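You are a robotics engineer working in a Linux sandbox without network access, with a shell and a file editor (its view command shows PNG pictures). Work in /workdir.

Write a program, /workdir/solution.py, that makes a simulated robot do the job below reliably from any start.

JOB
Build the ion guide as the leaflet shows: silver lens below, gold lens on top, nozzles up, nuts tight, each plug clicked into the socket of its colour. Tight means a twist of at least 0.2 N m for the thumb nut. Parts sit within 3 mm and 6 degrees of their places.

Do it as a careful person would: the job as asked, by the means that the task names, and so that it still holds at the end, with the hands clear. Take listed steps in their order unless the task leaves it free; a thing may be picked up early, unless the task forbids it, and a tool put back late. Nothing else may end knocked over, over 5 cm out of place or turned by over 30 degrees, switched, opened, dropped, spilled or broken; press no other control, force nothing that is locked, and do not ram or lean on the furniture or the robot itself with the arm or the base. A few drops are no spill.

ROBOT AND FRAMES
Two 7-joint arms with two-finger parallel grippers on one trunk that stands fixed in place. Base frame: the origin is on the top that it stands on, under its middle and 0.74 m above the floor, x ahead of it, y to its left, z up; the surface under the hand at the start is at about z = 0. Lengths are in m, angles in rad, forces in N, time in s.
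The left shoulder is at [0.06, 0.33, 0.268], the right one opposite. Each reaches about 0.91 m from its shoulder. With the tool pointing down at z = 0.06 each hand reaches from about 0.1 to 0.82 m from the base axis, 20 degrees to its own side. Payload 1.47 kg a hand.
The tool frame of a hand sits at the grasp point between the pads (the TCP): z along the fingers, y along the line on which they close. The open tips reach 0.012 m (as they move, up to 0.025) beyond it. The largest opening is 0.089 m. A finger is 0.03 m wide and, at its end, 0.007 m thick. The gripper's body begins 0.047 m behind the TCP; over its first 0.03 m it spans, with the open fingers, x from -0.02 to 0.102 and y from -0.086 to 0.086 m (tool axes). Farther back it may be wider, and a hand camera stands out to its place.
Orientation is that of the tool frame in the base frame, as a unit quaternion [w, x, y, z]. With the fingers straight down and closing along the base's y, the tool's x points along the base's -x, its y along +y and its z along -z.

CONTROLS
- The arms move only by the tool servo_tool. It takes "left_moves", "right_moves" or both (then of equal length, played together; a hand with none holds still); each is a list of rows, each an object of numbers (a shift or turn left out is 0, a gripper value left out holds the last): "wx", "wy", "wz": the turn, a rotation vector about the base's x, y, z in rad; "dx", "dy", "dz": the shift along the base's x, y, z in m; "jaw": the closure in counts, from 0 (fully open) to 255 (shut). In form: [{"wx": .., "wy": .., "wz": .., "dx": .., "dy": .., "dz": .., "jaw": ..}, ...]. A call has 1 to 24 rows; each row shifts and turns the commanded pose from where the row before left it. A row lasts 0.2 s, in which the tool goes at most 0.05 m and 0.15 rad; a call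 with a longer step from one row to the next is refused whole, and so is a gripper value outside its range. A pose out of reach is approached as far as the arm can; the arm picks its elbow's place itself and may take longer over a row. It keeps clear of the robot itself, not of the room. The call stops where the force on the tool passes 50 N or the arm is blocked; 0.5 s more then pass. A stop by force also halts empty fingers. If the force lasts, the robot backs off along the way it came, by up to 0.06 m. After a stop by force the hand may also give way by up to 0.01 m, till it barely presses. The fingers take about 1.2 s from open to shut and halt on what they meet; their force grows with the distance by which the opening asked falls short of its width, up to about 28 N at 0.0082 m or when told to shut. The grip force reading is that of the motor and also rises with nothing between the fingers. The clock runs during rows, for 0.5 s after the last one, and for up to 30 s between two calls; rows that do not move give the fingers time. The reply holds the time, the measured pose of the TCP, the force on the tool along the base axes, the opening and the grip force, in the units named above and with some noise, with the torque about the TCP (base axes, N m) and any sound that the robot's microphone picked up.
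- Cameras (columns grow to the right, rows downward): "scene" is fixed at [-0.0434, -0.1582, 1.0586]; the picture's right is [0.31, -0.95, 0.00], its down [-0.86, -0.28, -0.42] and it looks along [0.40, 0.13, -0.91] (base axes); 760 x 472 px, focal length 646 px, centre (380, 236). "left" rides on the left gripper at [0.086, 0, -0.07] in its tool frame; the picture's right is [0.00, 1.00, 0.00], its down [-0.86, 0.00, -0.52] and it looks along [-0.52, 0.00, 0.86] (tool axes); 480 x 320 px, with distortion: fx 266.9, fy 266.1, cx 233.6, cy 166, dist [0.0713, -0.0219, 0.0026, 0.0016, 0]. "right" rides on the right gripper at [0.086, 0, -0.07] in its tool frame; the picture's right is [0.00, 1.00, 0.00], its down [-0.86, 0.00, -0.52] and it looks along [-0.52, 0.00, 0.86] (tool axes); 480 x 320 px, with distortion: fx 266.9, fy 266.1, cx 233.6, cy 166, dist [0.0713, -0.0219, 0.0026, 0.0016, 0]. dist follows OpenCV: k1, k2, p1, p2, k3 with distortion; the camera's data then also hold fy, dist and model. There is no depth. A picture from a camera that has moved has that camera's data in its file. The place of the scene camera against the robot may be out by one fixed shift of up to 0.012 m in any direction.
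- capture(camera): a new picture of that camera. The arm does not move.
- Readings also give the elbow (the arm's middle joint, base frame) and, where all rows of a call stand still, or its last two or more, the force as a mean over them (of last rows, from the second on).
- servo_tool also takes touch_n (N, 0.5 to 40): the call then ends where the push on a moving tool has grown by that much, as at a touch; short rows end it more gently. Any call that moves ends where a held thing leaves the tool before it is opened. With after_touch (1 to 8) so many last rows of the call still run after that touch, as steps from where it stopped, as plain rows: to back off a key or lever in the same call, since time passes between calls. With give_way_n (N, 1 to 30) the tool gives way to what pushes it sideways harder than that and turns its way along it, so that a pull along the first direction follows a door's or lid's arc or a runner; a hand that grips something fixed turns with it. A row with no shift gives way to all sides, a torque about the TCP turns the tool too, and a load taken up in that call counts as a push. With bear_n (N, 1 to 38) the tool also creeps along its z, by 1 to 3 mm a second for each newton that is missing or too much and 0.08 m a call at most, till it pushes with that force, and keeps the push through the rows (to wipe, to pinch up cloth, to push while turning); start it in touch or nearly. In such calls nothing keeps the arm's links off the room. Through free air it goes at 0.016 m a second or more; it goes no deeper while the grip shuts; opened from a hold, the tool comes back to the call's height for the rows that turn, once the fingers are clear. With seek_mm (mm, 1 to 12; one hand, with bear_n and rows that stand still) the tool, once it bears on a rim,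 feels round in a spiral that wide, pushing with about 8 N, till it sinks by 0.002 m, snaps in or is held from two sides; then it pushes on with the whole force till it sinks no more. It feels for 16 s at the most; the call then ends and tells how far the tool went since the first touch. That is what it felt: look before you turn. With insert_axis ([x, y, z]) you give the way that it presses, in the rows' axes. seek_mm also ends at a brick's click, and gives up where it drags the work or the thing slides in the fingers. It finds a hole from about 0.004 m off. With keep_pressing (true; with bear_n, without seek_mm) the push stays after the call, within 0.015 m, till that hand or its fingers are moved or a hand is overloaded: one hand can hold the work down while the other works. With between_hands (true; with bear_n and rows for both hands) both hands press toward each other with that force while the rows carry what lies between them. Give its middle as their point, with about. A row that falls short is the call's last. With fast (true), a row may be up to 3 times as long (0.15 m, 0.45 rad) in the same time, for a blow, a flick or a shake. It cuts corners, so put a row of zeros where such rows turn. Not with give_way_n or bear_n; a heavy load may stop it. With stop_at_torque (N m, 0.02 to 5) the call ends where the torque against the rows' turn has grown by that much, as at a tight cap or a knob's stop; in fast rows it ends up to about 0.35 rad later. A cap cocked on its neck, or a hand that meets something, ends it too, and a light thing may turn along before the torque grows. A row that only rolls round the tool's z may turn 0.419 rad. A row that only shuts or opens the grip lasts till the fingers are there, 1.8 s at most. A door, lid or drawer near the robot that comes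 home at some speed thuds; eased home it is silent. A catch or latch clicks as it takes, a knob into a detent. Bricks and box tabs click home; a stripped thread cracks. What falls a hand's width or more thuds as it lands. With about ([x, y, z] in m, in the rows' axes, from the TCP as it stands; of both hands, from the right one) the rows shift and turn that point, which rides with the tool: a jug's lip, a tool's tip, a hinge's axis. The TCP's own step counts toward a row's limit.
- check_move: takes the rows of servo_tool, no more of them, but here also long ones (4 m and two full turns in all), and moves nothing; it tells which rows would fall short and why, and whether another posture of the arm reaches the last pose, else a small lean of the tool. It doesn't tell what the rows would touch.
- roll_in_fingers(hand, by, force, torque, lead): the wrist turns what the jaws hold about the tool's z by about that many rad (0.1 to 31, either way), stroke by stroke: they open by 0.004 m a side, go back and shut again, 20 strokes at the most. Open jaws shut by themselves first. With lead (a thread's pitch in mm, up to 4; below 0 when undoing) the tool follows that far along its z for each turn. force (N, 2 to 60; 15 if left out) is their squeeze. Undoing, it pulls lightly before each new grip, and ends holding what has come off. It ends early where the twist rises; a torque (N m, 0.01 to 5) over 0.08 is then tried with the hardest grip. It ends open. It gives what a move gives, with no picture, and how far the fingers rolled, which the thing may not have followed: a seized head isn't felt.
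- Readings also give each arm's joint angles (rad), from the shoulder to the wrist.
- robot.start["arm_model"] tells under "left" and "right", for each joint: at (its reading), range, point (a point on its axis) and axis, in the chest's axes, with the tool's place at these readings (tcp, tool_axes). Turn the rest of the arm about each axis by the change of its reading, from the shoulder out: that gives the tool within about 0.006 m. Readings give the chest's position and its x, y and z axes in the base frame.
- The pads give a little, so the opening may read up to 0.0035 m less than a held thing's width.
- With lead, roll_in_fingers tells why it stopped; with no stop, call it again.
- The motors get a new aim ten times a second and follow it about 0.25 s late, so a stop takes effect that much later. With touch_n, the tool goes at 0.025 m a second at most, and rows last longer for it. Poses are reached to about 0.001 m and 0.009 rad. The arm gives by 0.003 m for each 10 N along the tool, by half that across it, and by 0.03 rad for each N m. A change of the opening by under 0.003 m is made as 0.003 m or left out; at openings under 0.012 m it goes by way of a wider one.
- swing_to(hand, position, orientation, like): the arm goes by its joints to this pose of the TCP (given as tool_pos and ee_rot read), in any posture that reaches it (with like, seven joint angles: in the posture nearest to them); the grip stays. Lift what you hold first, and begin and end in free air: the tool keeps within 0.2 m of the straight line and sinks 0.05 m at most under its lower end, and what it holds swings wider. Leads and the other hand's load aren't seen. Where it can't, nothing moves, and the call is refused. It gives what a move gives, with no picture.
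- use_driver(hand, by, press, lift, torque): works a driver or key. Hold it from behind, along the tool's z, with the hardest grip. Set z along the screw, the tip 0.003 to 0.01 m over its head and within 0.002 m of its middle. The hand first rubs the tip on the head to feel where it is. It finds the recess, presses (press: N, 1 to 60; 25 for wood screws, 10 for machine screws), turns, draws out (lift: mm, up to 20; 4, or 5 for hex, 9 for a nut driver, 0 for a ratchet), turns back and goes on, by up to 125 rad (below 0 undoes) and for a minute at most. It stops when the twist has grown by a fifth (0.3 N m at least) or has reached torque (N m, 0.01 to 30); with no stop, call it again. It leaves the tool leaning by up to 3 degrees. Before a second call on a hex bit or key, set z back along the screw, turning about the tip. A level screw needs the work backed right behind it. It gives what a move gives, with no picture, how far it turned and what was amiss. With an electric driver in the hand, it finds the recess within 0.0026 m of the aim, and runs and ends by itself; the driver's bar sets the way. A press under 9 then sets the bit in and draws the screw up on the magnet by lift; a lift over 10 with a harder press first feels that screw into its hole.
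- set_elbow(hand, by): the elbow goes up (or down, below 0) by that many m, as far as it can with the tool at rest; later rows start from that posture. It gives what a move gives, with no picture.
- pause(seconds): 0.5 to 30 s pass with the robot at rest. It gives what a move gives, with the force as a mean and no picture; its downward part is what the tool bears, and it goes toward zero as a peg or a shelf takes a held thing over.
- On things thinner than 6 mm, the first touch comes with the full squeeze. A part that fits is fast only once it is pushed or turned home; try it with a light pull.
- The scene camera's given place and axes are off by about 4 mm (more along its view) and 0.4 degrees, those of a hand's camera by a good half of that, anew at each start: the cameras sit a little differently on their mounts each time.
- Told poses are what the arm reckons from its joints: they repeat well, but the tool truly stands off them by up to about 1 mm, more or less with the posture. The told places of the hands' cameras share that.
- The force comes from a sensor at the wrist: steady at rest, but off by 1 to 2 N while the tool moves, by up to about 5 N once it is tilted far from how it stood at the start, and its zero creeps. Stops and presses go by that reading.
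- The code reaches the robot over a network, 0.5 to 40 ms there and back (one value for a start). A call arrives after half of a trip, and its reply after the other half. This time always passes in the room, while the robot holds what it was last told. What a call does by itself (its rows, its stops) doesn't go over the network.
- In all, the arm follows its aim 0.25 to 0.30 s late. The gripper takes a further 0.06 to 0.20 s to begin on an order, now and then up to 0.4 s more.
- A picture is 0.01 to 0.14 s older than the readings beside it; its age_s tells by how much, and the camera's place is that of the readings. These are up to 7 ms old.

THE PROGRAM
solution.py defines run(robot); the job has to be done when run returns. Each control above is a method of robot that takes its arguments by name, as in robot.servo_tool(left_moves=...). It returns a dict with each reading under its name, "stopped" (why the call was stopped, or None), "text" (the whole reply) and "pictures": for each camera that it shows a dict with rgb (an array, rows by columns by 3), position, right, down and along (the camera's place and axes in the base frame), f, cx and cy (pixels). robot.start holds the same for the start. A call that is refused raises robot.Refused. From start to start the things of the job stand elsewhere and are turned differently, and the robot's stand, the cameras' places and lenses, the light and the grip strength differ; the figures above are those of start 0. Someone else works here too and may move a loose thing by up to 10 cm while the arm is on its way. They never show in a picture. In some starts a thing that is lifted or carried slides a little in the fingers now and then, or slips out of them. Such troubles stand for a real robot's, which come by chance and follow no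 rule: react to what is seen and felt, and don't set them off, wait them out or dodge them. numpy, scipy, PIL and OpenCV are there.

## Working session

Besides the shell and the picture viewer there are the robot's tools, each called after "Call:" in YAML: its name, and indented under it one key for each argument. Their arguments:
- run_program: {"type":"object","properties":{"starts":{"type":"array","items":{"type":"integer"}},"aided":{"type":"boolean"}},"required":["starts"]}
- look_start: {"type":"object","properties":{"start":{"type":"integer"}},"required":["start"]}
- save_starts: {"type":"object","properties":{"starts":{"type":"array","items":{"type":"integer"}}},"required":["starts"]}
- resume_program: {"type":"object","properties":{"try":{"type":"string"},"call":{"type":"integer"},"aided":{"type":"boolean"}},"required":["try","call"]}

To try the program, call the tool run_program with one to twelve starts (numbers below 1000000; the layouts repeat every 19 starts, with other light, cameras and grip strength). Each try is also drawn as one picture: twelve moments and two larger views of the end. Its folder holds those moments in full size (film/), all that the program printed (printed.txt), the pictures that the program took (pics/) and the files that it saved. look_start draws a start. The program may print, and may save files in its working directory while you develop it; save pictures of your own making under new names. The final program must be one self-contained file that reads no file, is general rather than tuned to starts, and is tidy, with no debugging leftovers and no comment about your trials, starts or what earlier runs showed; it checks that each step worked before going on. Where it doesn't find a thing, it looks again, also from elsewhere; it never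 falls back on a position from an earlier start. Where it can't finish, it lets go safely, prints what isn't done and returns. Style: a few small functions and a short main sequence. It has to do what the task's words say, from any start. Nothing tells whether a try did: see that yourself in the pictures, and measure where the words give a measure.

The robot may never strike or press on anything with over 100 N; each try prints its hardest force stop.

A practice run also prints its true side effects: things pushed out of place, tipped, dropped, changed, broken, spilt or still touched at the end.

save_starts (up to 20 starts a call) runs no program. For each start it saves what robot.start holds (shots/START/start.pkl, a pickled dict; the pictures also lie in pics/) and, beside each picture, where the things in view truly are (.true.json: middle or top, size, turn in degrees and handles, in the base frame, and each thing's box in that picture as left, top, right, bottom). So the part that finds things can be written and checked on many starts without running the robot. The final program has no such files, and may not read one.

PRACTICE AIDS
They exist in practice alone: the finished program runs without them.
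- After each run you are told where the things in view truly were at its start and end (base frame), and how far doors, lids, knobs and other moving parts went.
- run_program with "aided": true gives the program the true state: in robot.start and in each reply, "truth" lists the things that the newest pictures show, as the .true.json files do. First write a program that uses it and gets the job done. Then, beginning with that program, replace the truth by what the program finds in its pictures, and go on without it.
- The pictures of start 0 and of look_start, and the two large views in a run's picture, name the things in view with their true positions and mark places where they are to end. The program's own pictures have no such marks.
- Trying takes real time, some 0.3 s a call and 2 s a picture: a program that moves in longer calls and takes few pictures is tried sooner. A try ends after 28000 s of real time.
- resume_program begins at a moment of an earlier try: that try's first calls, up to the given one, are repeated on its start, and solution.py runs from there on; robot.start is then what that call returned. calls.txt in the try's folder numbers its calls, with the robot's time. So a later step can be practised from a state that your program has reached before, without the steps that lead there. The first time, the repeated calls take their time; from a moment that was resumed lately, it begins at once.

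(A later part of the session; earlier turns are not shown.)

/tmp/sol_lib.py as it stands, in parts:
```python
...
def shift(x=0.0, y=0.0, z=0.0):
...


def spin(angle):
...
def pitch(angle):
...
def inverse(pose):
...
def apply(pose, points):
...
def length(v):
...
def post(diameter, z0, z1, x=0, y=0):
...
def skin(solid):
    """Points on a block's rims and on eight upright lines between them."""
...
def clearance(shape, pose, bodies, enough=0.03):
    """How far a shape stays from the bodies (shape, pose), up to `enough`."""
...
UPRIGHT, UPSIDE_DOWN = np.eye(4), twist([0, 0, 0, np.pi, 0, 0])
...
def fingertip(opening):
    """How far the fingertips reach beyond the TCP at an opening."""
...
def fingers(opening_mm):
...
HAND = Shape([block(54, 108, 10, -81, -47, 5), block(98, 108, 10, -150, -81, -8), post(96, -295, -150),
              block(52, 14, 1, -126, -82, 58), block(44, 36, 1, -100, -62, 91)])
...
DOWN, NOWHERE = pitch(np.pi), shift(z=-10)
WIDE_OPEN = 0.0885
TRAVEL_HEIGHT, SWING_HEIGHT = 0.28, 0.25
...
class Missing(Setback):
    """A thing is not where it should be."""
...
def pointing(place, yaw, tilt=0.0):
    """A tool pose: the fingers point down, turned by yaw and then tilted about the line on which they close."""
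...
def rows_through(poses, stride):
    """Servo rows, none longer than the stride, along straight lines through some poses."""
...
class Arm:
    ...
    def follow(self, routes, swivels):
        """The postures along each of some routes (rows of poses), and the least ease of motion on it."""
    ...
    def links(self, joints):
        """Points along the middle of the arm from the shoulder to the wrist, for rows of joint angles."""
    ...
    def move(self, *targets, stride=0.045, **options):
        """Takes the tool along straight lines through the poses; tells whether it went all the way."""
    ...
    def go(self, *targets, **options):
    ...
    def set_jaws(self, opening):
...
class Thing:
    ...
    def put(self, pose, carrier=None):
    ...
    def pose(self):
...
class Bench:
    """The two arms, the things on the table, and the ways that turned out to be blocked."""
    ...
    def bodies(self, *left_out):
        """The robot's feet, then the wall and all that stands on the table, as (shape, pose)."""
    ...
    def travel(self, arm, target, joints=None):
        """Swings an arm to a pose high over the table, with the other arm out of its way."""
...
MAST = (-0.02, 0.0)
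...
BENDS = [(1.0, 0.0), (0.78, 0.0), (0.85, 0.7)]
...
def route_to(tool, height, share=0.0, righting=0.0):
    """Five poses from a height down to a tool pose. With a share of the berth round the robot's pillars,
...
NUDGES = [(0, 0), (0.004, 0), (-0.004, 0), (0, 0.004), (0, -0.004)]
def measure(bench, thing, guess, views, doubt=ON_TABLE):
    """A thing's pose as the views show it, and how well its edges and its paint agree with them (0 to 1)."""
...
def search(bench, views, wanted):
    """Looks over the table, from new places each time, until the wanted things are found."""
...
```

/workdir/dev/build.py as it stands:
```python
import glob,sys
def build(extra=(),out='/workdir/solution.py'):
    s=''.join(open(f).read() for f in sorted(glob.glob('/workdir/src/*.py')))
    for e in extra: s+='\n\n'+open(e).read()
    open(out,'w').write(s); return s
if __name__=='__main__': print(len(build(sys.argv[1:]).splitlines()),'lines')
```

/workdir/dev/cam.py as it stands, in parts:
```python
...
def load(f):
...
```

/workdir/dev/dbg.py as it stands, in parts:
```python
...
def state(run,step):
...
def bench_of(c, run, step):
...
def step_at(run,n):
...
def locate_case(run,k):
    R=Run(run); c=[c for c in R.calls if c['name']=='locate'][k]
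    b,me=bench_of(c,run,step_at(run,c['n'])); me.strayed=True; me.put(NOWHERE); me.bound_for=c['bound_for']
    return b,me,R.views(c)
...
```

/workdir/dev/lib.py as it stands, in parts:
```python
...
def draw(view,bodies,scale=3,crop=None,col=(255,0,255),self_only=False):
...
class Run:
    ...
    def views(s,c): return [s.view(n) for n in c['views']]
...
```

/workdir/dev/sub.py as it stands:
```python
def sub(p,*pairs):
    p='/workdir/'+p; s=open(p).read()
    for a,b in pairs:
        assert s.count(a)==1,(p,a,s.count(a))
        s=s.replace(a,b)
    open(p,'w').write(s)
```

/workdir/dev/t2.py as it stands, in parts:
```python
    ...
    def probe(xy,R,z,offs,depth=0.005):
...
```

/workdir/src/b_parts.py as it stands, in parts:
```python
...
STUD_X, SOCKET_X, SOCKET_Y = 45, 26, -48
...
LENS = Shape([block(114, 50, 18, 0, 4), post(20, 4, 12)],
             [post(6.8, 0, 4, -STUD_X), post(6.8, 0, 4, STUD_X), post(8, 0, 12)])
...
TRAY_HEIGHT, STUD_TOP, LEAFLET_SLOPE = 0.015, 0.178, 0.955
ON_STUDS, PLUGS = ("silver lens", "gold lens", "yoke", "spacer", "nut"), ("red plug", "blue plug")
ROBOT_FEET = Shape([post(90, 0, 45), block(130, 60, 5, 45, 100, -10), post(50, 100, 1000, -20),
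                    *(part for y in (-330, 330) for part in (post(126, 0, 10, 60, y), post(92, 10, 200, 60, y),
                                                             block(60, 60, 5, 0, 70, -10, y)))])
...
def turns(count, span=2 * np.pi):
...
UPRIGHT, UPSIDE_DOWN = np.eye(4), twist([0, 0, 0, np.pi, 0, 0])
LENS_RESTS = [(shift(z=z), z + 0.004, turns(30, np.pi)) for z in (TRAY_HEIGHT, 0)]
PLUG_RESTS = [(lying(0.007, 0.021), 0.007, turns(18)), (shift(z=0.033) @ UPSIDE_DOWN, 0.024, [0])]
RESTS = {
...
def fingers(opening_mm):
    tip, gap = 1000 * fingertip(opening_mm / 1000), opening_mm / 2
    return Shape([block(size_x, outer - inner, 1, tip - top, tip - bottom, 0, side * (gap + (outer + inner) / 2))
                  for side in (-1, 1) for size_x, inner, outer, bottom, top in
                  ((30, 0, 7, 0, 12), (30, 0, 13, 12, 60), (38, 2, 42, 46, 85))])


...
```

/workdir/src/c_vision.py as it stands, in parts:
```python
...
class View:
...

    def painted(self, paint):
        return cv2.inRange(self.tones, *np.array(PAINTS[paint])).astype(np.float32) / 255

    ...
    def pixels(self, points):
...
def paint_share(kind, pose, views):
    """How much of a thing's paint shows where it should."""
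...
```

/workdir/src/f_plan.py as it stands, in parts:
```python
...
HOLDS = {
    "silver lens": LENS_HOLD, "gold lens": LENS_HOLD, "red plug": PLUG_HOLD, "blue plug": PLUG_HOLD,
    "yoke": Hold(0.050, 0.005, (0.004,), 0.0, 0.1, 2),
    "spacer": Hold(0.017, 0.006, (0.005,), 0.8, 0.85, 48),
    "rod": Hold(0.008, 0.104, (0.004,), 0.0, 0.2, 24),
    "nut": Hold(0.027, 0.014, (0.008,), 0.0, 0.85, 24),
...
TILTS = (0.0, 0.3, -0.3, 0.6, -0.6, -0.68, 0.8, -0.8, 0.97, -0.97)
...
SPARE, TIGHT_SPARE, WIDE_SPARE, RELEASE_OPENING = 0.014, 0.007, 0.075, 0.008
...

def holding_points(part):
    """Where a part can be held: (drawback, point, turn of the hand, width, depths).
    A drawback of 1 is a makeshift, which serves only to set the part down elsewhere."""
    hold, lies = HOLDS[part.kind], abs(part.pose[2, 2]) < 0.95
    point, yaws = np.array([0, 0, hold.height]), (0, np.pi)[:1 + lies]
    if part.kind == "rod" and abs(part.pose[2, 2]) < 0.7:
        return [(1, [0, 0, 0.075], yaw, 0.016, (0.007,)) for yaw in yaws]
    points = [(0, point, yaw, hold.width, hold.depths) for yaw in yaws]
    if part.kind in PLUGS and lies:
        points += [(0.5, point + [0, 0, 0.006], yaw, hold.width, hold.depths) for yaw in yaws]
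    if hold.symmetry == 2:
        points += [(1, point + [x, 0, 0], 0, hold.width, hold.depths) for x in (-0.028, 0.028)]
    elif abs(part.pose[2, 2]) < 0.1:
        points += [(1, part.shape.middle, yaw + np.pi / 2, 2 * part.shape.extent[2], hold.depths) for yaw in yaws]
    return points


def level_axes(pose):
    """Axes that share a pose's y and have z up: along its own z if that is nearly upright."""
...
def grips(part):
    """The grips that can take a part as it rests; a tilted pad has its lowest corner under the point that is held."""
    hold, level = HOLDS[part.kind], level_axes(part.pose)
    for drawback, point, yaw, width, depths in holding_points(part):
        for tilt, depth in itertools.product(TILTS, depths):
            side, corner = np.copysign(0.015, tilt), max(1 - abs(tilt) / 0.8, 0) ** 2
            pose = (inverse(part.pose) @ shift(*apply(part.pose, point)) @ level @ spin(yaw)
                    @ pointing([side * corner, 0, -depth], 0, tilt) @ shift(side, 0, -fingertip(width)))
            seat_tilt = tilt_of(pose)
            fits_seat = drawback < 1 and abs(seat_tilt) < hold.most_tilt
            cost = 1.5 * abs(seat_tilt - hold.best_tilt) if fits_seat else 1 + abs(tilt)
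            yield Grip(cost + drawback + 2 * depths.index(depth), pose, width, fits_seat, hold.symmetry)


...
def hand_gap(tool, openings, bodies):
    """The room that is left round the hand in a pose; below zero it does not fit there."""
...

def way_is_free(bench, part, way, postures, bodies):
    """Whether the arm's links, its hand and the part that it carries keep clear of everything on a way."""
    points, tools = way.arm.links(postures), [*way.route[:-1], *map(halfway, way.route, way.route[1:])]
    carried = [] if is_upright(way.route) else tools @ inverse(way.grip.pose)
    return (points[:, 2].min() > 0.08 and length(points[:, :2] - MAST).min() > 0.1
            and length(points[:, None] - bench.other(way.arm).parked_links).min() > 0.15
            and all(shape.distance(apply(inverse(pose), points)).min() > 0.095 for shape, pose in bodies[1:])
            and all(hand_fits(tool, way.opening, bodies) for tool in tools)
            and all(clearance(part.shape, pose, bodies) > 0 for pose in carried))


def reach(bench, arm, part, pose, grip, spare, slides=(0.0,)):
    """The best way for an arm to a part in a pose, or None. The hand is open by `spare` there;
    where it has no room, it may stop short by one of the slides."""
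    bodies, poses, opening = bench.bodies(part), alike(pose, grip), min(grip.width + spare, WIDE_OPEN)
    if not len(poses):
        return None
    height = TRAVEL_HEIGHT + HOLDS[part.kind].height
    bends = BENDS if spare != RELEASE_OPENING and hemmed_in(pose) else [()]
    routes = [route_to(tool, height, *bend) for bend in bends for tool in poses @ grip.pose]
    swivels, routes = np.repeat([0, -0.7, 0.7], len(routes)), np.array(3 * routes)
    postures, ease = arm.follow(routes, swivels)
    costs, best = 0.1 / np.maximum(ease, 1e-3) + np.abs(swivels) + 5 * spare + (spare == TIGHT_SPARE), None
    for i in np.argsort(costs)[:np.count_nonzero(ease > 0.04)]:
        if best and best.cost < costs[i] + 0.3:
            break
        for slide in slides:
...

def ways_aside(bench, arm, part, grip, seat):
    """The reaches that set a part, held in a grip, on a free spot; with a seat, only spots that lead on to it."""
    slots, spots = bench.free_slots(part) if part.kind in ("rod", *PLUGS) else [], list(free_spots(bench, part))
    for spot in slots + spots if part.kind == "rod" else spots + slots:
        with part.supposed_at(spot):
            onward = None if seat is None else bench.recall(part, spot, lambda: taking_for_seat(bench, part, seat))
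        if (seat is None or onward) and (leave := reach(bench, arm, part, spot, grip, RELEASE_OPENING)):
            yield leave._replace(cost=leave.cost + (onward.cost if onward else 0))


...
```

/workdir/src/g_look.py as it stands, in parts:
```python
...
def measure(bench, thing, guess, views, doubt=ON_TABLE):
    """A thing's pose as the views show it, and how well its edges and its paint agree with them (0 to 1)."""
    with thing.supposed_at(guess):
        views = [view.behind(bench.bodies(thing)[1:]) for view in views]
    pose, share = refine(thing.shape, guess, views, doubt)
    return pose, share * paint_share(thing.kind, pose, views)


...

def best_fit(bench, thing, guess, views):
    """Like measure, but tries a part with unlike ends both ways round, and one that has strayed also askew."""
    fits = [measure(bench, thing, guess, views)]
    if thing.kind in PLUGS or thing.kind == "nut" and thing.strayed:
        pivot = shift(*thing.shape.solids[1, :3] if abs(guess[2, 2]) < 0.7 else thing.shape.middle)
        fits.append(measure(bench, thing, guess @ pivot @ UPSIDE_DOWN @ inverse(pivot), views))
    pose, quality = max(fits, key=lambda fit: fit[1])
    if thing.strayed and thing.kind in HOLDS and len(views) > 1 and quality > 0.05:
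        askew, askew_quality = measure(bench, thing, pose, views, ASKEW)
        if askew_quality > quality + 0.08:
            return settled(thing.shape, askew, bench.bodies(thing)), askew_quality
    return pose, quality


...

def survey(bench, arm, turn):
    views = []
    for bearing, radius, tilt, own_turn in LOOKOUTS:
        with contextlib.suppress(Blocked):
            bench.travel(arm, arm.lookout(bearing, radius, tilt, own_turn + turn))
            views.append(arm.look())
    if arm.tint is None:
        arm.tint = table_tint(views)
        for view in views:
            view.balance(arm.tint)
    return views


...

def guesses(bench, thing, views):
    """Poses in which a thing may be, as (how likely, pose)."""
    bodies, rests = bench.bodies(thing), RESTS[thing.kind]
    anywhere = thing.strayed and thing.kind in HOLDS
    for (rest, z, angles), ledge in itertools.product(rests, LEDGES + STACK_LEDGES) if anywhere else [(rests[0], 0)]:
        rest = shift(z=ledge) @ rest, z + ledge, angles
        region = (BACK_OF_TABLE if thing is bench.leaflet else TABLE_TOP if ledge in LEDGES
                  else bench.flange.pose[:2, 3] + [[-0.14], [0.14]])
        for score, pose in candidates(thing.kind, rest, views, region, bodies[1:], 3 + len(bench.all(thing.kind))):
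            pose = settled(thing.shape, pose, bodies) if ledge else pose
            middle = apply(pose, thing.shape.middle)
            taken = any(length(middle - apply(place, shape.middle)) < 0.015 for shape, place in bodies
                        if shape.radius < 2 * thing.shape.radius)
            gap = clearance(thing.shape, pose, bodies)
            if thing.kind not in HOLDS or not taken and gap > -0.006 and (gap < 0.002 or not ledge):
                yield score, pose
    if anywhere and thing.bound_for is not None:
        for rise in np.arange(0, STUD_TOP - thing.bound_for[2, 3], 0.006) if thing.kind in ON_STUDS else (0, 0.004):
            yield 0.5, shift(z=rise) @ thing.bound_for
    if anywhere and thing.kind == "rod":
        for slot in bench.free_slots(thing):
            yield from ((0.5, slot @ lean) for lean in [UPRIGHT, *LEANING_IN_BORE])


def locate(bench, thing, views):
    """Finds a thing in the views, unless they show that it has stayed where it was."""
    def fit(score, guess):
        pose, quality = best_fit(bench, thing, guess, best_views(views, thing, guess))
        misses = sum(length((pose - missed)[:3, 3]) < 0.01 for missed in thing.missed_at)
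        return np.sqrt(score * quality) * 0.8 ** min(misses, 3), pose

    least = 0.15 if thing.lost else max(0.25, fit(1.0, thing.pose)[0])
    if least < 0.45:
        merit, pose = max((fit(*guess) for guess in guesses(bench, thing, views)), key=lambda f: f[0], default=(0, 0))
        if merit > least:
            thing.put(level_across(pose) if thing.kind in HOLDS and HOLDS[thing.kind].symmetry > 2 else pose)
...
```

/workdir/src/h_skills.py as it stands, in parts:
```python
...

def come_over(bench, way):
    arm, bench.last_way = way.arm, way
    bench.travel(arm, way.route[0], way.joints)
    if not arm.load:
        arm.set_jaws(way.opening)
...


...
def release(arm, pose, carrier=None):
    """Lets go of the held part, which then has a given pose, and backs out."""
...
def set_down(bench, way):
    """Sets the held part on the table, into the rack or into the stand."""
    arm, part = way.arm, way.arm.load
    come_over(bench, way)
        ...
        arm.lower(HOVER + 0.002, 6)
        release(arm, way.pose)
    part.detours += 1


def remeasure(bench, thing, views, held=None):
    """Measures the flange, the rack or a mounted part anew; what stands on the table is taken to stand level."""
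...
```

View /tmp/map.png

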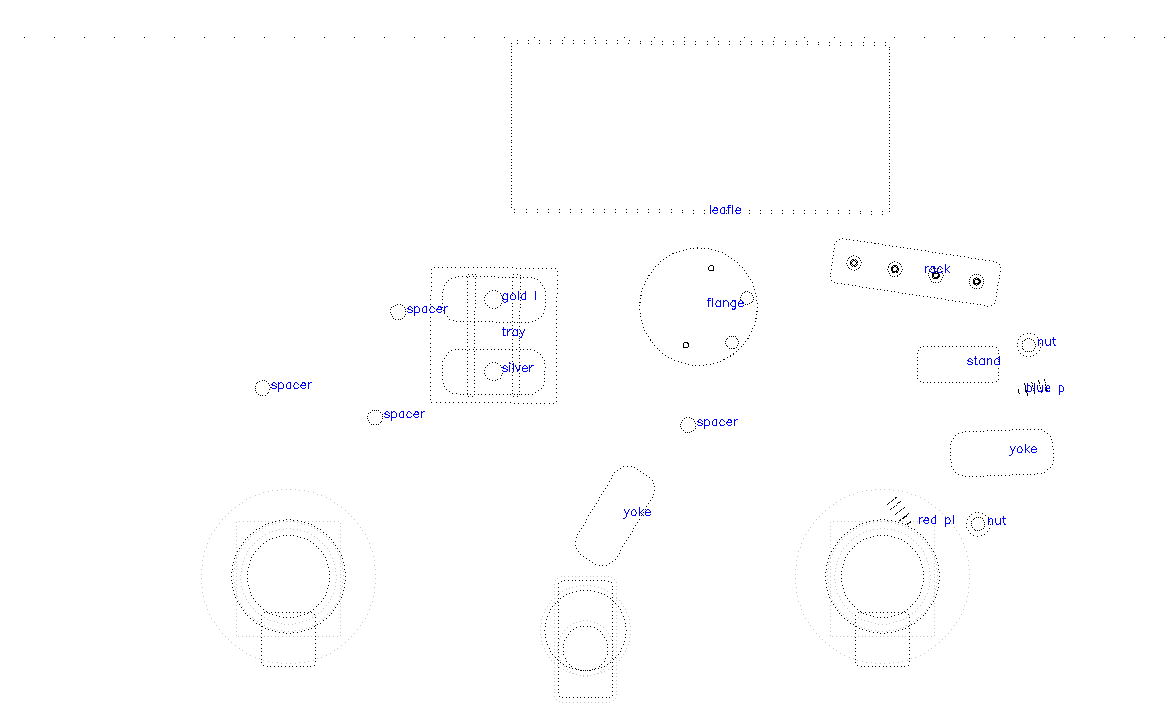

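```bash
cd /workdir && cat dev/x_near.py dev/x_guard.py dev/resume.py | cut -c1-260; ls runs | grep -v "02[3689]_" | tr '\n' ' '; grep -h "CHECK" runs/02[6789]*/log.txt | sed 's/.*(row [0-9]*: //' | cut -c1-60 | sed 's/short by.*//' | sort | uniq -c
```

```text
def clear_away(bench, part):
    if hemmed_in(part.pose) < 0.05 and part.carrier not in bench.arms: return True
    seat = bench.flange.pose @ at(45, 0, 144 if part.kind == 'spacer' else 166)
    arm = next((arm for arm in bench.arms if arm.load), None)
    if not arm:
        t0 = time.process_time()
        way = taking_for_seat(bench, part, seat) or taking_for_detour(bench, part, seat)
        log('planned', time.process_time() - t0)
        if not way: bench.start_afresh('no way')
        pick(bench, part, way); arm = way.arm
    set_down(bench, cheapest(ways_aside(bench, arm, part, arm.grip, None)))
def real_run(robot):
    bench = Bench(robot)
    for arm in bench.arms: arm.move(shift(z=0.34 - arm.aim[2, 3]) @ arm.aim)
    persist(bench, get_to_know)
    for part in bench.all('spacer') + bench.all('nut'):
        if hemmed_in(part.pose) > 0.075:
            try: persist(bench, clear_away, part)
            except Failure as e: log('FAILURE', e); print('failure', part.kind)
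    leave_off(bench)
ATTEMPTS = 12
import json
def run(robot):
    bench = Bench(robot); out = []
    for arm in bench.arms: arm.move(shift(z=0.34 - arm.aim[2, 3]) @ arm.aim)
    for arm in bench.arms:
        bench.travel(arm, arm.lookout(-50, 0.25))
        for op in (0.0885, 0.031)[:1 + (arm.side == 'left')]:
            arm.set_jaws(op)
            for tilt in ((-.68, -.6, -.5, .5, .65, .8, .97, 1.15) if op > .05 else (.97, 1.15)):
                for d in np.arange(-45, 46, 9):
                    yaw = np.radians(70 + d + 180 * (tilt > 0))
                    side, corner = np.copysign(0.015, tilt), max(1 - abs(tilt) / 0.8, 0) ** 2
                    short = 0.003 * (op < .05)
                    tool = shift(.032, .252, 0) @ spin(yaw) @ pointing([side * corner + np.sign(tilt) * short, 0, .001], 0, tilt) @ shift(side, 0, -fingertip(.017))
                    if op > .05 and abs(d) > 28: continue
                    step = np.r_[tool[:3, 3] - arm.aim[:3, 3], turn_between(arm.aim, tool)]
                    r = robot.check_move(**{arm.side + '_moves': [dict(zip(("dx", "dy", "dz", "wx", "wy", "wz"), step.tolist()))]})
                    out.append((arm.side, op, tilt, int(d), r['text']))
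    json.dump(out, open('guard.json', 'w'))
# python dev/resume.py RUN STEP [LAST] : builds solution.py that goes on from the state before STEP; prints the call number
import sys,glob,pickle,re
sys.path.insert(0,'/workdir/dev'); from build import build
run,step=sys.argv[1],int(sys.argv[2]); last=int(sys.argv[3]) if len(sys.argv)>3 else 99
f=sorted(glob.glob('/workdir/runs/%s/state_%02d_*.pkl'%(run,step)))[-1]; d=pickle.load(open(f,'rb'))
refused=sum('REFUSED' in l and int(l.split()[0])<=d['n'] for l in open('/workdir/runs/%s/log.txt'%run))
open('/tmp/x_resume.py','w').write('''
def real_run(robot):
    bench = unflatten(pickle.loads(%r), robot); STATE['step'] = %d
    try:
        for step in STEPS[%d:%d]: persist(bench, install, *step)
        if %d > 15: persist(bench, tighten)
    except Failure as failure: print('FAILURE', failure)
    leave_off(bench)
'''%(pickle.dumps(d),step-1,step,last+1,last)+''.join(open(e).read() for e in sys.argv[4:]))
build(['/workdir/dev/hooks.py','/tmp/x_resume.py']); print('call',d['n']-refused)
002_start7 003_start7 004_start7 005_start7 006_start7 007_start7 008_start7 009_start7 010_start16 010_start2 010_start4 010_start9 011_start19 011_start20 011_start21 011_start22 011_start23 011_start24 011_start25 011_start26 011_start27 011_start28 012_start29 012_start30 012_start31 012_start32 012_start33 012_start34 012_start35 012_start36 012_start37 013_start7 014_start24 014_start30 014_start31 014_start36 015_start1 015_start3 016_start1 016_start3 016_start7 017_start1 018_start0 018_start1 018_start3 018_start4 018_start5 018_start8 019_start0 020_start1 021_start42 021_start43 021_start51 021_start52 021_start53 021_start54 022_start52 024_start73 025_start73 027_start78 027_start80 027_start84 027_start86 027_start90 027_start91 027_start93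 027_start94      19 the arm would meet the other arm; 
     36 the arm would meet the robot's body; 
```

```bash
cd /workdir && cat > /tmp/t.py <<'E'
exec(open('/workdir/dev/dbg.py').read())
R=Run('029_start117'); b=state('029_start117',14)
c=[c for c in R.calls if c['n'] in range(652,656)][0]; v=R.views(c)[0]; tool=v.tool; print(np.round(tool,3))
for t in b.things:
    if t.mounted and t.pose[2,3]>0.13 or t is b.flange:
        for nm,T in (('2nd',tool),('1st',shift(z=0.006)@tool@spin(np.pi))):
            L=apply(inverse(T)@t.pose,t.shape.skin)*1000; L=L[(abs(L[:,0])<45)]
            if len(L): i=np.abs(L[:,1]).argmin(); print(t.kind,nm,np.round(L[i]),'clear hand %.4f fingers %.4f'%(clearance(HAND,T,[(t.shape,t.pose)]),clearance(fingers(42),T,[(t.shape,t.pose)])))
im=draw(v,b.bodies()[2:],scale=2); cv2.imwrite('/tmp/a.png',im[...,::-1])
E
python /tmp/t.py; ls runs/029_start117/film; grep -n "^65[0-3] \|^64[5-8] " runs/029_start117/calls.txt | cut -c1-200; head -3 runs/029_start117/calls.txt | cut -c1-200
```

```text
[[-0.966 -0.258 -0.001  0.335]
 [-0.258  0.966  0.006 -0.094]
 [-0.001  0.006 -1.     0.083]
 [ 0.     0.     0.     1.   ]]
flange 2nd [-4. 60. 67.] clear hand 0.0250 fingers 0.0159
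flange 1st [  4. -60.  73.] clear hand 0.0250 fingers 0.0159
gold lens 2nd [ -0.  69. -72.] clear hand 0.0147 fingers 0.0123
gold lens 1st [  0. -69. -66.] clear hand 0.0147 fingers 0.0075
yoke 2nd [ -0.  69. -50.] clear hand 0.0146 fingers 0.0056
yoke 1st [  0. -69. -44.] clear hand 0.0146 fingers 0.0056
spacer 2nd [ -9. 162. -60.] clear hand 0.0300 fingers 0.0300
spacer 1st [   9. -162.  -54.] clear hand 0.0300 fingers 0.0300
spacer 2nd [  7.  74. -60.] clear hand 0.0197 fingers 0.0107
spacer 1st [ -7. -74. -54.] clear hand 0.0197 fingers 0.0107
00_0s.png
01_35s.png
02_73s.png
03_146s.png
04_221s.png
05_305s.png
06_476s.png
07_652s.png
08_850s.png
09_1056s.png
10_1313s.png
11_1478s.png
645:645 990.0 s servo_tool
646:646 991.0 s pause
647:647 991.0 s capture
648:648 992.0 s servo_tool
650:650 995.0 s servo_tool
651:651 996.8 s servo_tool
652:652 1000.2 s swing_to
653:653 1000.2 s check_move
1 0.8 s servo_tool
2 1.8 s servo_tool
3 5.4 s swing_to
```

```bash
cd /workdir && cat > dev/x_probe.py <<'E'
import json
def run(robot):
    bench = Bench(robot); out = []
    for arm in bench.arms: arm.move(shift(z=0.34 - arm.aim[2, 3]) @ arm.aim)
    jobs = [(arm, c, b, d, 0.97) for arm in bench.arms[::-1] for c, bs in (((0.06, -0.33), (-90, -45, 0, 22, 45, 68, 90, 112)), (MAST, (-90, -45, 0))) for b in bs for d in (0,)]
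    jobs += [(bench.arms[1], (0.06, -0.33), b, d, 0.97) for b, d in ((0, 55), (45, -55), (45, 55), (90, -55))]
    for arm, c, b, d, tilt in jobs:
        u = np.array([np.cos(np.radians(b)), np.sin(np.radians(b))]); r0 = 0.105
        tool = pointing([*(c + r0 * u), .001], np.radians(b + d) + np.pi, tilt) @ shift(0.015, 0, -fingertip(.021))
        if tool[2, 0] < 0 or tool[:2, 2] @ u > 0: tool = pointing([*(c + r0 * u), .001], np.radians(b + d), tilt) @ shift(0.015, 0, -fingertip(.021))
        routes = np.array(3 * [route_to(tool, 0.3, *bend) for bend in BENDS]); sw = np.repeat([0, -.7, .7], len(BENDS))
        P, ease = arm.follow(routes, sw); i = (ease - 0.02 * abs(sw)).argmax()
        tag = [arm.side, list(c), b, d, float(ease[i])]
        if ease[i] < 0.02: out.append(tag + ['no ease']); continue
        try: bench.travel(arm, routes[i, 0], P[i, 0])
        except Blocked: out.append(tag + ['no swing']); continue
        if arm.opening > 0.03: arm.set_jaws(0.021)
        rows = rows_through([arm.aim, *routes[i, 2:]], 1.0); n = len(rows)
        rows += [dict(dx=-0.003 * u[0], dy=-0.003 * u[1])] * (24 - n)
        out.append(tag + [n, robot.check_move(**{arm.side + '_moves': rows})['text']])
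        json.dump(out, open('probe.json', 'w'))
    json.dump(out, open('probe.json', 'w'))
E
python dev/build.py dev/x_probe.py; cat > /tmp/t.py <<'E'
exec(open('/workdir/dev/dbg.py').read())
for y in (0,np.pi): print(np.round(pointing([0,0,0],y,0.97),2))
E
python /tmp/t.py
```

```text
1617 lines
[[-0.57  0.   -0.82  0.  ]
 [ 0.    1.    0.    0.  ]
 [ 0.82  0.   -0.57  0.  ]
 [ 0.    0.    0.    1.  ]]
[[ 0.57 -0.    0.82  0.  ]
 [-0.   -1.   -0.    0.  ]
 [ 0.82  0.   -0.57  0.  ]
 [ 0.    0.    0.    1.  ]]
```

Call:
run_program:
  starts: [132]
  aided: true

```text
start 132: the program ran to its end; ended at 61 s after 37 calls; force stops 0; side effects: none; picture: runs/030_start132/film.png
truly, at the start (base frame, m): guide flange middle [0.359, -0.126, 0.089], turned -18.0 degrees; entrance lens middle [0.288, 0.102, 0.021], turned -90.0 degrees; exit lens middle [0.368, 0.101, 0.021], turned -90.0 degrees; rod yoke middle [0.128, -0.033, 0.005], turned -31.0 degrees; rod yoke middle [0.197, -0.463, 0.005], turned -88.0 degrees; lens spacer middle [0.27, 0.359, 0.006], turned -87.0 degrees; lens spacer middle [0.237, 0.233, 0.006], turned -80.0 degrees; lens spacer middle [0.354, 0.208, 0.006], turned 113.0 degrees; lens spacer middle [0.228, -0.114, 0.006], turned -67.0 degrees; pole rod middle [0.408, -0.299, 0.057], turned -99.0 degrees; pole rod middle [0.401, -0.344, 0.057], turned -99.0 degrees; pole rod middle [0.394, -0.39, 0.057], turned -99.0 degrees; pole rod middle [0.388, -0.435, 0.057], turned -99.0 degrees; thumb nut middle [0.117, -0.437, 0.01], turned -61.0 degrees; thumb nut middle [0.316, -0.493, 0.01], turned 1.0 degrees; red shorting plug middle [0.198, -0.368, 0.007], turned 149.0 degrees
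truly, at the end (base frame, m): guide flange middle [0.359, -0.126, 0.089], turned -18.0 degrees; entrance lens middle [0.288, 0.102, 0.021], turned -90.0 degrees; exit lens middle [0.368, 0.101, 0.021], turned -90.0 degrees; rod yoke middle [0.128, -0.033, 0.005], turned -31.0 degrees; rod yoke middle [0.197, -0.463, 0.005], turned -88.0 degrees; lens spacer middle [0.27, 0.359, 0.006], turned -87.0 degrees; lens spacer middle [0.237, 0.233, 0.006], turned -80.0 degrees; lens spacer middle [0.354, 0.208, 0.006], turned 113.0 degrees; lens spacer middle [0.228, -0.114, 0.006], turned -67.0 degrees; pole rod middle [0.408, -0.299, 0.057], turned -99.0 degrees; pole rod middle [0.401, -0.344, 0.057], turned -99.0 degrees; pole rod middle [0.394, -0.39, 0.057], turned -99.0 degrees; thumb nut middle [0.316, -0.493, 0.01], turned 1.0 degrees; red shorting plug middle [0.198, -0.368, 0.007], turned 149.0 degrees; blue shorting plug middle [0.269, -0.497, 0.007], turned 106.0 degrees; plug stand middle [0.295, -0.415, 0.007], turned -90.0 degrees
```

```bash
cd /workdir; python - <<'E'
import json,re
for o in json.load(open('runs/030_start132/probe.json')):
    if len(o)==6: print(o); continue
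    m=re.search(r'fall short: row (\d+)',o[6])
    print(o[:4],'%.2f'%o[4],o[5], ('first bad r=%d'%(105-3*(int(m[1])-o[5])) if m else 'free to %d'%(105-3*(24-o[5]))), re.findall(r'\(row.*?\)',o[6])[:1])
E
```

```text
['right', [0.06, -0.33], -90, 0, 0.0, 'no ease']
['right', [0.06, -0.33], -45, 0, 0.0, 'no ease']
['right', [0.06, -0.33], 0, 0, 0.0, 'no ease']
['right', [0.06, -0.33], 22, 0, 0.0, 'no ease']
['right', [0.06, -0.33], 45, 0, 0.0, 'no ease']
['right', [0.06, -0.33], 68, 0, 0.0, 'no ease']
['right', [0.06, -0.33], 90, 0, 0.0, 'no ease']
['right', [0.06, -0.33], 112, 0, 0.0, 'no ease']
['right', [-0.02, 0.0], -90, 0, 0.0, 'no ease']
['right', [-0.02, 0.0], -45, 0, 0.0, 'no ease']
['right', [-0.02, 0.0], 0, 0] 0.12 3 first bad r=84 ["(row 10: the arm would meet the robot's body; short by 0.003 m and 0.0 rad; no clear posture reaches the last pose from here)"]
['left', [0.06, -0.33], -90, 0, 0.0, 'no ease']
['left', [0.06, -0.33], -45, 0, 0.0, 'no ease']
['left', [0.06, -0.33], 0, 0, 0.0, 'no ease']
['left', [0.06, -0.33], 22, 0] 0.09 3 first bad r=87 ["(row 9: the arm would meet the robot's body; short by 0.003 m and 0.0 rad; no clear posture reaches the last pose from here)"]
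['left', [0.06, -0.33], 45, 0, 0.12121000114986728, 'no swing']
['left', [0.06, -0.33], 68, 0, 0.07599138816098175, 'no swing']
['left', [0.06, -0.33], 90, 0] 0.06 3 first bad r=111 ["(row 1: the arm would meet the robot's body; short by 0.005 m and 0.0 rad; no clear posture reaches the last pose from here)"]
['left', [0.06, -0.33], 112, 0, 0.096863954943499, 'no swing']
['left', [-0.02, 0.0], -90, 0, 0.06540392213631986, 'no swing']
['left', [-0.02, 0.0], -45, 0] 0.11 7 first bad r=120 ['(row 2: the arm would meet the other arm; short by 0.0 m and 0.087 rad; no clear posture reaches the last pose from here)']
['left', [-0.02, 0.0], 0, 0] 0.12 3 first bad r=84 ["(row 10: the arm would meet the robot's body; short by 0.003 m and 0.0 rad; no clear posture reaches the last pose from here)"]
['right', [0.06, -0.33], 0, 55] 0.08 7 first bad r=99 ["(row 9: the arm would meet the robot's body; short by 0.003 m and 0.0 rad; no clear posture reaches the last pose from here)"]
['right', [0.06, -0.33], 45, -55] 0.08 7 first bad r=93 ["(row 11: the arm would meet the robot's body; short by 0.004 m and 0.0 rad; no clear posture reaches the last pose from here)"]
['right', [0.06, -0.33], 45, 55] 0.08 7 first bad r=90 ["(row 12: the arm would meet the robot's body; short by 0.005 m and 0.0 rad; no clear posture reaches the last pose from here)"]
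['right', [0.06, -0.33], 90, -55] 0.08 7 first bad r=81 ["(row 15: the arm would meet the robot's body; short by 0.003 m and 0.0 rad; no clear posture reaches the last pose from here)"]
```

```bash
cd /workdir && cat > /tmp/t.py <<'E'
exec(open('/workdir/dev/dbg.py').read())
pv=shift(z=.002); FL=pv@UPSIDE_DOWN@inverse(pv)
ims=[]
for run in ['029_start120','029_start114','029_start117','029_start118','029_start121','028_start96','029_start127','029_start131']:
    R=Run(run); out=[]
    for c in R.calls:
        if c['name']=='measure' and 'lens' in c['kind'] and c['args']==():
            b,me=bench_of(c,run,step_at(run,c['n'])); V=R.views(c)
            r=[max((measure(b,me,shift(*n)@c['pose']@f,V) for n in NUDGES),key=lambda f:f[1]) for f in (UPRIGHT,FL)]
            out.append('%d %s z%.3f up %.2f down %.2f'%(c['n'],c['kind'][:4],c['pose'][2,3],r[0][1],r[1][1]))
            if run=='029_start120' and c['n'] in (187,438): ims+= [draw(V[0],[(me.shape,p)],scale=2,crop=(500,400)) for p,q in r]
    print(run,out)
cv2.imwrite('/tmp/a.png',np.vstack([np.hstack(ims[i:i+2]) for i in range(0,len(ims),2)])[...,::-1])
E
python /tmp/t.py
```

```text
029_start120 ['187 silv z0.015 up 0.77 down 0.80', '248 silv z0.011 up 0.42 down 0.55', '310 silv z0.010 up 0.38 down 0.45', '374 silv z0.008 up 0.46 down 0.64', '438 silv z0.008 up 0.64 down 0.84']
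029_start114 ['201 silv z0.015 up 0.84 down 0.82', '672 gold z0.015 up 0.83 down 0.81']
029_start117 ['193 silv z0.015 up 0.83 down 0.81', '619 gold z0.015 up 0.88 down 0.82']
029_start118 ['204 silv z0.015 up 0.78 down 0.82', '616 gold z0.015 up 0.84 down 0.83']
029_start121 ['194 silv z0.015 up 0.88 down 0.82', '612 gold z0.015 up 0.86 down 0.81']
028_start96 ['201 silv z0.015 up 0.76 down 0.79', '625 gold z0.015 up 0.88 down 0.82', '687 gold z0.000 up 0.90 down 0.87', '703 gold z0.000 up 0.90 down 0.87']
029_start127 ['197 silv z0.015 up 0.85 down 0.82', '529 gold z0.015 up 0.85 down 0.81']
029_start131 ['244 silv z0.015 up 0.88 down 0.83', '612 gold z0.015 up 0.82 down 0.81']
```

View /tmp/a.png

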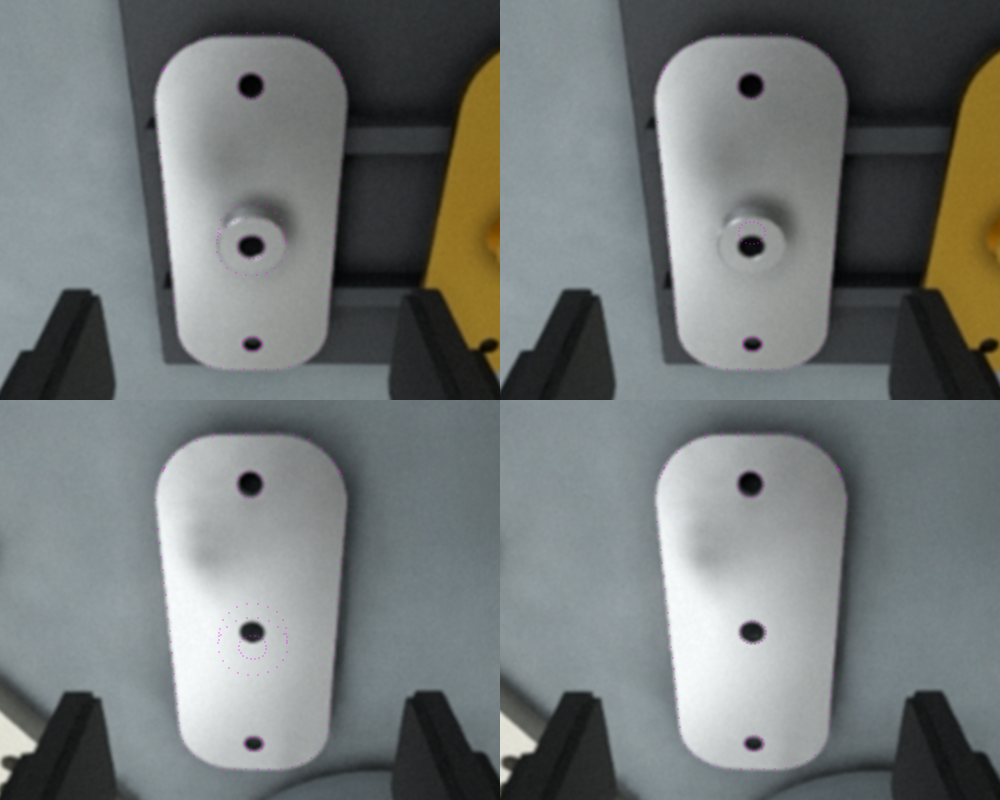

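```bash
cd /workdir && cat dev/allplan.sh && (bash dev/allplan.sh > /tmp/plan_before.txt 2>&1; tail -20 /tmp/plan_before.txt | cut -c1-330)
```

```text
export OMP_NUM_THREADS=1 OPENBLAS_NUM_THREADS=1; (python dev/evalplan.py 0 1 2 3 4 5 6 7 8 9 > /tmp/p1.txt &  python dev/evalplan.py 10 11 12 13 14 15 16 17 18 > /tmp/p2.txt; wait); cat /tmp/p1.txt /tmp/p2.txt | python -c "
import sys,re
for l in sys.stdin:
    P=l.strip().split(' | '); h=P[0].split()[:2]; P[0]=' '.join(P[0].split()[2:])
    print(*h,*[p for p in P if 'FAIL' in p or 'via' in p or 'NOT' in p or max(map(float,re.findall(r'[c+](\d+\.\d)',p)))>2.4],sep=' | ')
"
Still running in the background as job /tmp/bash_jobs.1000/3d24b216f66e (pid 9916).
```

```bash
cd /workdir && cat > /tmp/e.py <<'E'
exec(open('/workdir/dev/sub.py').read())
sub('src/b_parts.py',
('''ON_STUDS, PLUGS = ("silver lens", "gold lens", "yoke", "spacer", "nut"), ("red plug", "blue plug")
''','''ON_STUDS, PLUGS = ("silver lens", "gold lens", "yoke", "spacer", "nut"), ("red plug", "blue plug")
ROUND_SOCKETS = {kind: skin(post(19, 16, 30, x, SOCKET_Y)) for kind, x in zip(PLUGS, (-SOCKET_X, SOCKET_X))}
'''),
('''LENS_RESTS = [(shift(z=z), z + 0.004, turns(30, np.pi)) for z in (TRAY_HEIGHT, 0)]
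''','''LENS_RESTS = [(pose, top, turns(30, np.pi)) for pose, top in
              ((shift(z=TRAY_HEIGHT), TRAY_HEIGHT + 0.004), (UPRIGHT, 0.004), (shift(z=0.012) @ UPSIDE_DOWN, 0.012))]
'''),
('''                  ((30, 0, 7, 0, 12), (30, 0, 13, 12, 60), (38, 2, 42, 46, 85))])
''','''                  ((30, 0, 7, 0, 12), (30, 0, 13, 12, 60), (38, 2, 42, 46, 85), (22, 40, min(53, 88 - gap), 55, 100))])
'''))
sub('src/c_vision.py',
('''    def painted(self, paint):
''','''    def without_paint(self, points):
        """A copy that has no colour within the outline of some points."""
        view = copy.copy(self)
        outline = cv2.convexHull(self.pixels(points).clip(-500, 1500).round().astype(np.int32))
        view.tones = cv2.fillConvexPoly(self.tones.copy(), outline, (0, 0, 0))
        return view

    def painted(self, paint):
'''))
sub('src/f_plan.py',
('''    points = [(0, point, yaw, hold.width, hold.depths) for yaw in yaws]
''','''    points = [(0, point, yaw, hold.width, hold.depths) for yaw in yaws if not is_overturned_lens(part)]
'''),
('''def holding_points(part):
''','''def is_overturned_lens(part):
    return part.shape is LENS and part.pose[2, 2] < 0


def holding_points(part):
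'''),
('''    hold, level = HOLDS[part.kind], level_axes(part.pose)
''','''    hold, level = HOLDS[part.kind], level_axes(part.pose)
    makeshift_tilt = max(TILTS) * is_overturned_lens(part)
'''),
('''if fits_seat else 1 + abs(tilt)
''','''if fits_seat else 1 + abs(tilt - makeshift_tilt)
'''),
('''def way_is_free(bench, part, way, postures, bodies):
    """Whether the arm's links, its hand and the part that it carries keep clear of everything on a way."""
    points, tools = way.arm.links(postures), [*way.route[:-1], *map(halfway, way.route, way.route[1:])]
''','''def waypoints(route):
    return [*route[:-1], *map(halfway, route, route[1:])]


def way_is_free(bench, part, way, postures, bodies):
    """Whether the arm's links, its hand and the part that it carries keep clear of everything on a way."""
    points, tools = way.arm.links(postures), waypoints(way.route)
'''),
('''    height = TRAVEL_HEIGHT + HOLDS[part.kind].height
''','''    hang = (poses[0] @ grip.pose)[2, 3] - apply(pose, part.shape.skin)[:, 2].min()
    height = TRAVEL_HEIGHT + max(HOLDS[part.kind].height, hang - 0.025)
'''),
('''def ways_aside(bench, arm, part, grip, seat):
    """The reaches that set a part, held in a grip, on a free spot; with a seat, only spots that lead on to it."""
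''','''def propped(pose):
    """The pose of a lens that stands on one end, leaning so that it tips over into the given pose."""
    return pose @ shift(-LENS.extent[0]) @ pitch(-1.19) @ shift(LENS.extent[0])


def ways_aside(bench, arm, part, grip, seat):
    """The reaches that set a part, held in a grip, on a free spot; with a seat, only spots that lead on to it."""
    tips_over = part.shape is LENS and grip.pose[2, 2] > 0 and seat is not None
'''),
('''        if (seat is None or onward) and (leave := reach(bench, arm, part, spot, grip, RELEASE_OPENING)):
''','''        pose = propped(spot) if tips_over else spot
        if (seat is None or onward) and (leave := reach(bench, arm, part, pose, grip, RELEASE_OPENING)):
'''))
sub('src/g_look.py',
('''    return pose, share * paint_share(thing.kind, pose, views)
''','''    if thing.shape is LENS and pose[2, 2] < 0:
        share *= 0.88  # a lens's plain underside has no faint edges, so it fits too easily
    return pose, share * paint_share(thing.kind, pose, views)
'''),
('''    if thing.kind in PLUGS or thing.kind == "nut" and thing.strayed:
        pivot = shift(*thing.shape.solids[1, :3] if abs(guess[2, 2]) < 0.7 else thing.shape.middle)
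        fits.append(measure(bench, thing, guess @ pivot @ UPSIDE_DOWN @ inverse(pivot), views))
''','''    if thing.kind in PLUGS or thing.strayed and (thing.kind == "nut" or thing.shape is LENS):
        fits.append(measure(bench, thing, turned_over(thing.shape, guess), views))
'''),
('''def best_fit(bench, thing, guess, views):
''','''def turned_over(shape, pose):
    """The pose of a part that rests the other way round, with its main body in the same place."""
    centre = shape.solids[0, :3] if shape is LENS else shape.solids[1, :3] if abs(pose[2, 2]) < 0.7 else shape.middle
    return pose @ shift(*centre) @ UPSIDE_DOWN @ shift(*-centre)


def best_fit(bench, thing, guess, views):
'''),
('''def survey(bench, arm, turn):
    views = []
''','''def survey(bench, arm, turn):
    views = []
    if arm.opening < WIDE_OPEN - 0.01 and arm.aim[2, 3] > SWING_HEIGHT:
        arm.set_jaws(WIDE_OPEN)
'''),
('''def guesses(bench, thing, views):
''','''def may_rest(bench, part, pose):
    """Whether a part may be in a pose: nothing of its size is there, and something bears it."""
    middle, others = apply(pose, part.shape.middle), [other for other in bench.things if other is not part]
    for other in (other for other in others if other.shape.radius < 1.5 * part.shape.radius):
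        if length((middle - apply(other.pose, other.shape.middle)) * [1, 1, 1 if other.mounted else 0.5]) < 0.012:
            return False
    gap = min(apply(pose, part.shape.skin)[:, 2].min(), clearance(part.shape, pose, bench.bodies(part)))
    return gap < 0.003 or not part.strayed


def guesses(bench, thing, views):
'''),
('''            middle = apply(pose, thing.shape.middle)
            taken = any(length(middle - apply(place, shape.middle)) < 0.015 for shape, place in bodies
                        if shape.radius < 2 * thing.shape.radius)
            gap = clearance(thing.shape, pose, bodies)
            if thing.kind not in HOLDS or not taken and gap > -0.006 and (gap < 0.002 or not ledge):
''','''            if thing.kind not in HOLDS or may_rest(bench, thing, pose) and clearance(thing.shape, pose, bodies) > -0.006:
'''),
('''        misses = sum(length((pose - missed)[:3, 3]) < 0.01 for missed in thing.missed_at)
        return np.sqrt(score * quality) * 0.8 ** min(misses, 3), pose

''','''        misses = sum(length((pose - missed)[:3, 3]) < 0.01 for missed in thing.missed_at)
        unlikely = thing.kind in HOLDS and thing.strayed and not may_rest(bench, thing, pose)
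        return np.sqrt(score * quality) * 0.8 ** min(misses, 3) * 0.5 ** unlikely, pose

    if thing.kind in PLUGS:
        views = [view.without_paint(apply(bench.flange.pose, ROUND_SOCKETS[thing.kind])) for view in views]
'''))
sub('src/h_skills.py',
('''    come_over(bench, way)
    arm.go(corner, hover)
''','''    snug = min(hand_gap(tool, [way.opening], bench.bodies(part)) for tool in waypoints(way.route)) < 0.005
    come_over(bench, way)
    arm.go(corner, hover, **{"touch_n": 15} if snug else {})
'''),
('''        release(arm, way.pose)
    part.detours += 1
''','''        release(arm, way.pose)
    part.detours += 1
    if 0.1 < abs(way.pose[2, 2]) < 0.9:
        raise Missing(part)
'''),
('''    """Sets the held part on the table, into the rack or into the stand."""
''','''    """Sets the held part on the table, into the rack or into the stand; one that tips over has to be found again."""
'''))
E
python /tmp/e.py; awk 'length>120 {print FILENAME": "FNR": "length}' src/*.py; cat /tmp/p1.txt /tmp/p2.txt | wc -l
```

```text
src/g_look.py: 117: 121
6
```

```bash
cd /workdir && cat > /tmp/e.py <<'E'
exec(open('/workdir/dev/sub.py').read())
sub('src/g_look.py',
('''    return gap < 0.003 or not part.strayed
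''','''    return gap < 0.003 or part.shape is LENS and abs(pose[2, 3] - TRAY_HEIGHT) < 0.001
'''),
('''            if thing.kind not in HOLDS or may_rest(bench, thing, pose) and clearance(thing.shape, pose, bodies) > -0.006:
''','''            sunk = clearance(thing.shape, pose, bodies) < -0.006
            if thing.kind not in HOLDS or may_rest(bench, thing, pose) and not sunk:
'''))
E
python /tmp/e.py; cat > dev/evalloc.py <<'E'
# evalloc.py RUN... : the first search for a lost part in each recovery, against the truth
exec(open('/workdir/dev/dbg.py').read())
for run in sys.argv[1:]:
    run=run.split('/')[-1]
    try: R=Run(run)
    except Exception as e: continue
    cs=[c for c in R.calls if c['name']=='locate']
    for k,c in enumerate(cs):
        b,me=bench_of(c,run,step_at(run,c['n'])); me.strayed=True; me.put(NOWHERE); me.bound_for=c['bound_for']; V=R.views(c)
        t0=time.time(); locate(b,me,V); mid=apply(me.pose,me.shape.middle)
        T=[t for v in V[-16:] for t in v.truth if NAMES.get(t['name'])==c['kind']]
        t=min(T,key=lambda t:length(mid-t['centre'])) if T else None
        print(run,c['n'],c['kind'],'%.0fs'%(time.time()-t0),np.round(mid,3),'tilt %.0f'%np.degrees(np.arccos(me.pose[2,2])),t and ('err',np.round((mid-t['centre'])*1000),t['tilt']),flush=True)
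E
sleep 420; cat /tmp/p1.txt /tmp/p2.txt | wc -l
```

```text
9
```

```bash
cd /workdir; cut -c1-20 /tmp/p1.txt /tmp/p2.txt; ps aux --sort=-%cpu | head -5 | cut -c1-200
```

```text
0 313s red:via(r-0.3
1 197s red:l1.0 c4.8
2 235s red:via(r-0.3
3 260s red:r1.0 c2.9
10 203s red:r1.0 c2.
11 152s red:via(r-0.
12 204s red:via(r-0.
13 279s red:r0.8 c3.
14 317s red:via(l0.8
USER       PID %CPU %MEM    VSZ   RSS TTY      STAT START   TIME COMMAND
root         1  0.4  0.3  66448 14092 ?        S<Ll 06:51   4:09 /process_api --firecracker-init --addr 0.0.0.0:2024 --max-ws-buffer-size 32768 --block-local-connections --log-vsock-port 5002 --contro
```

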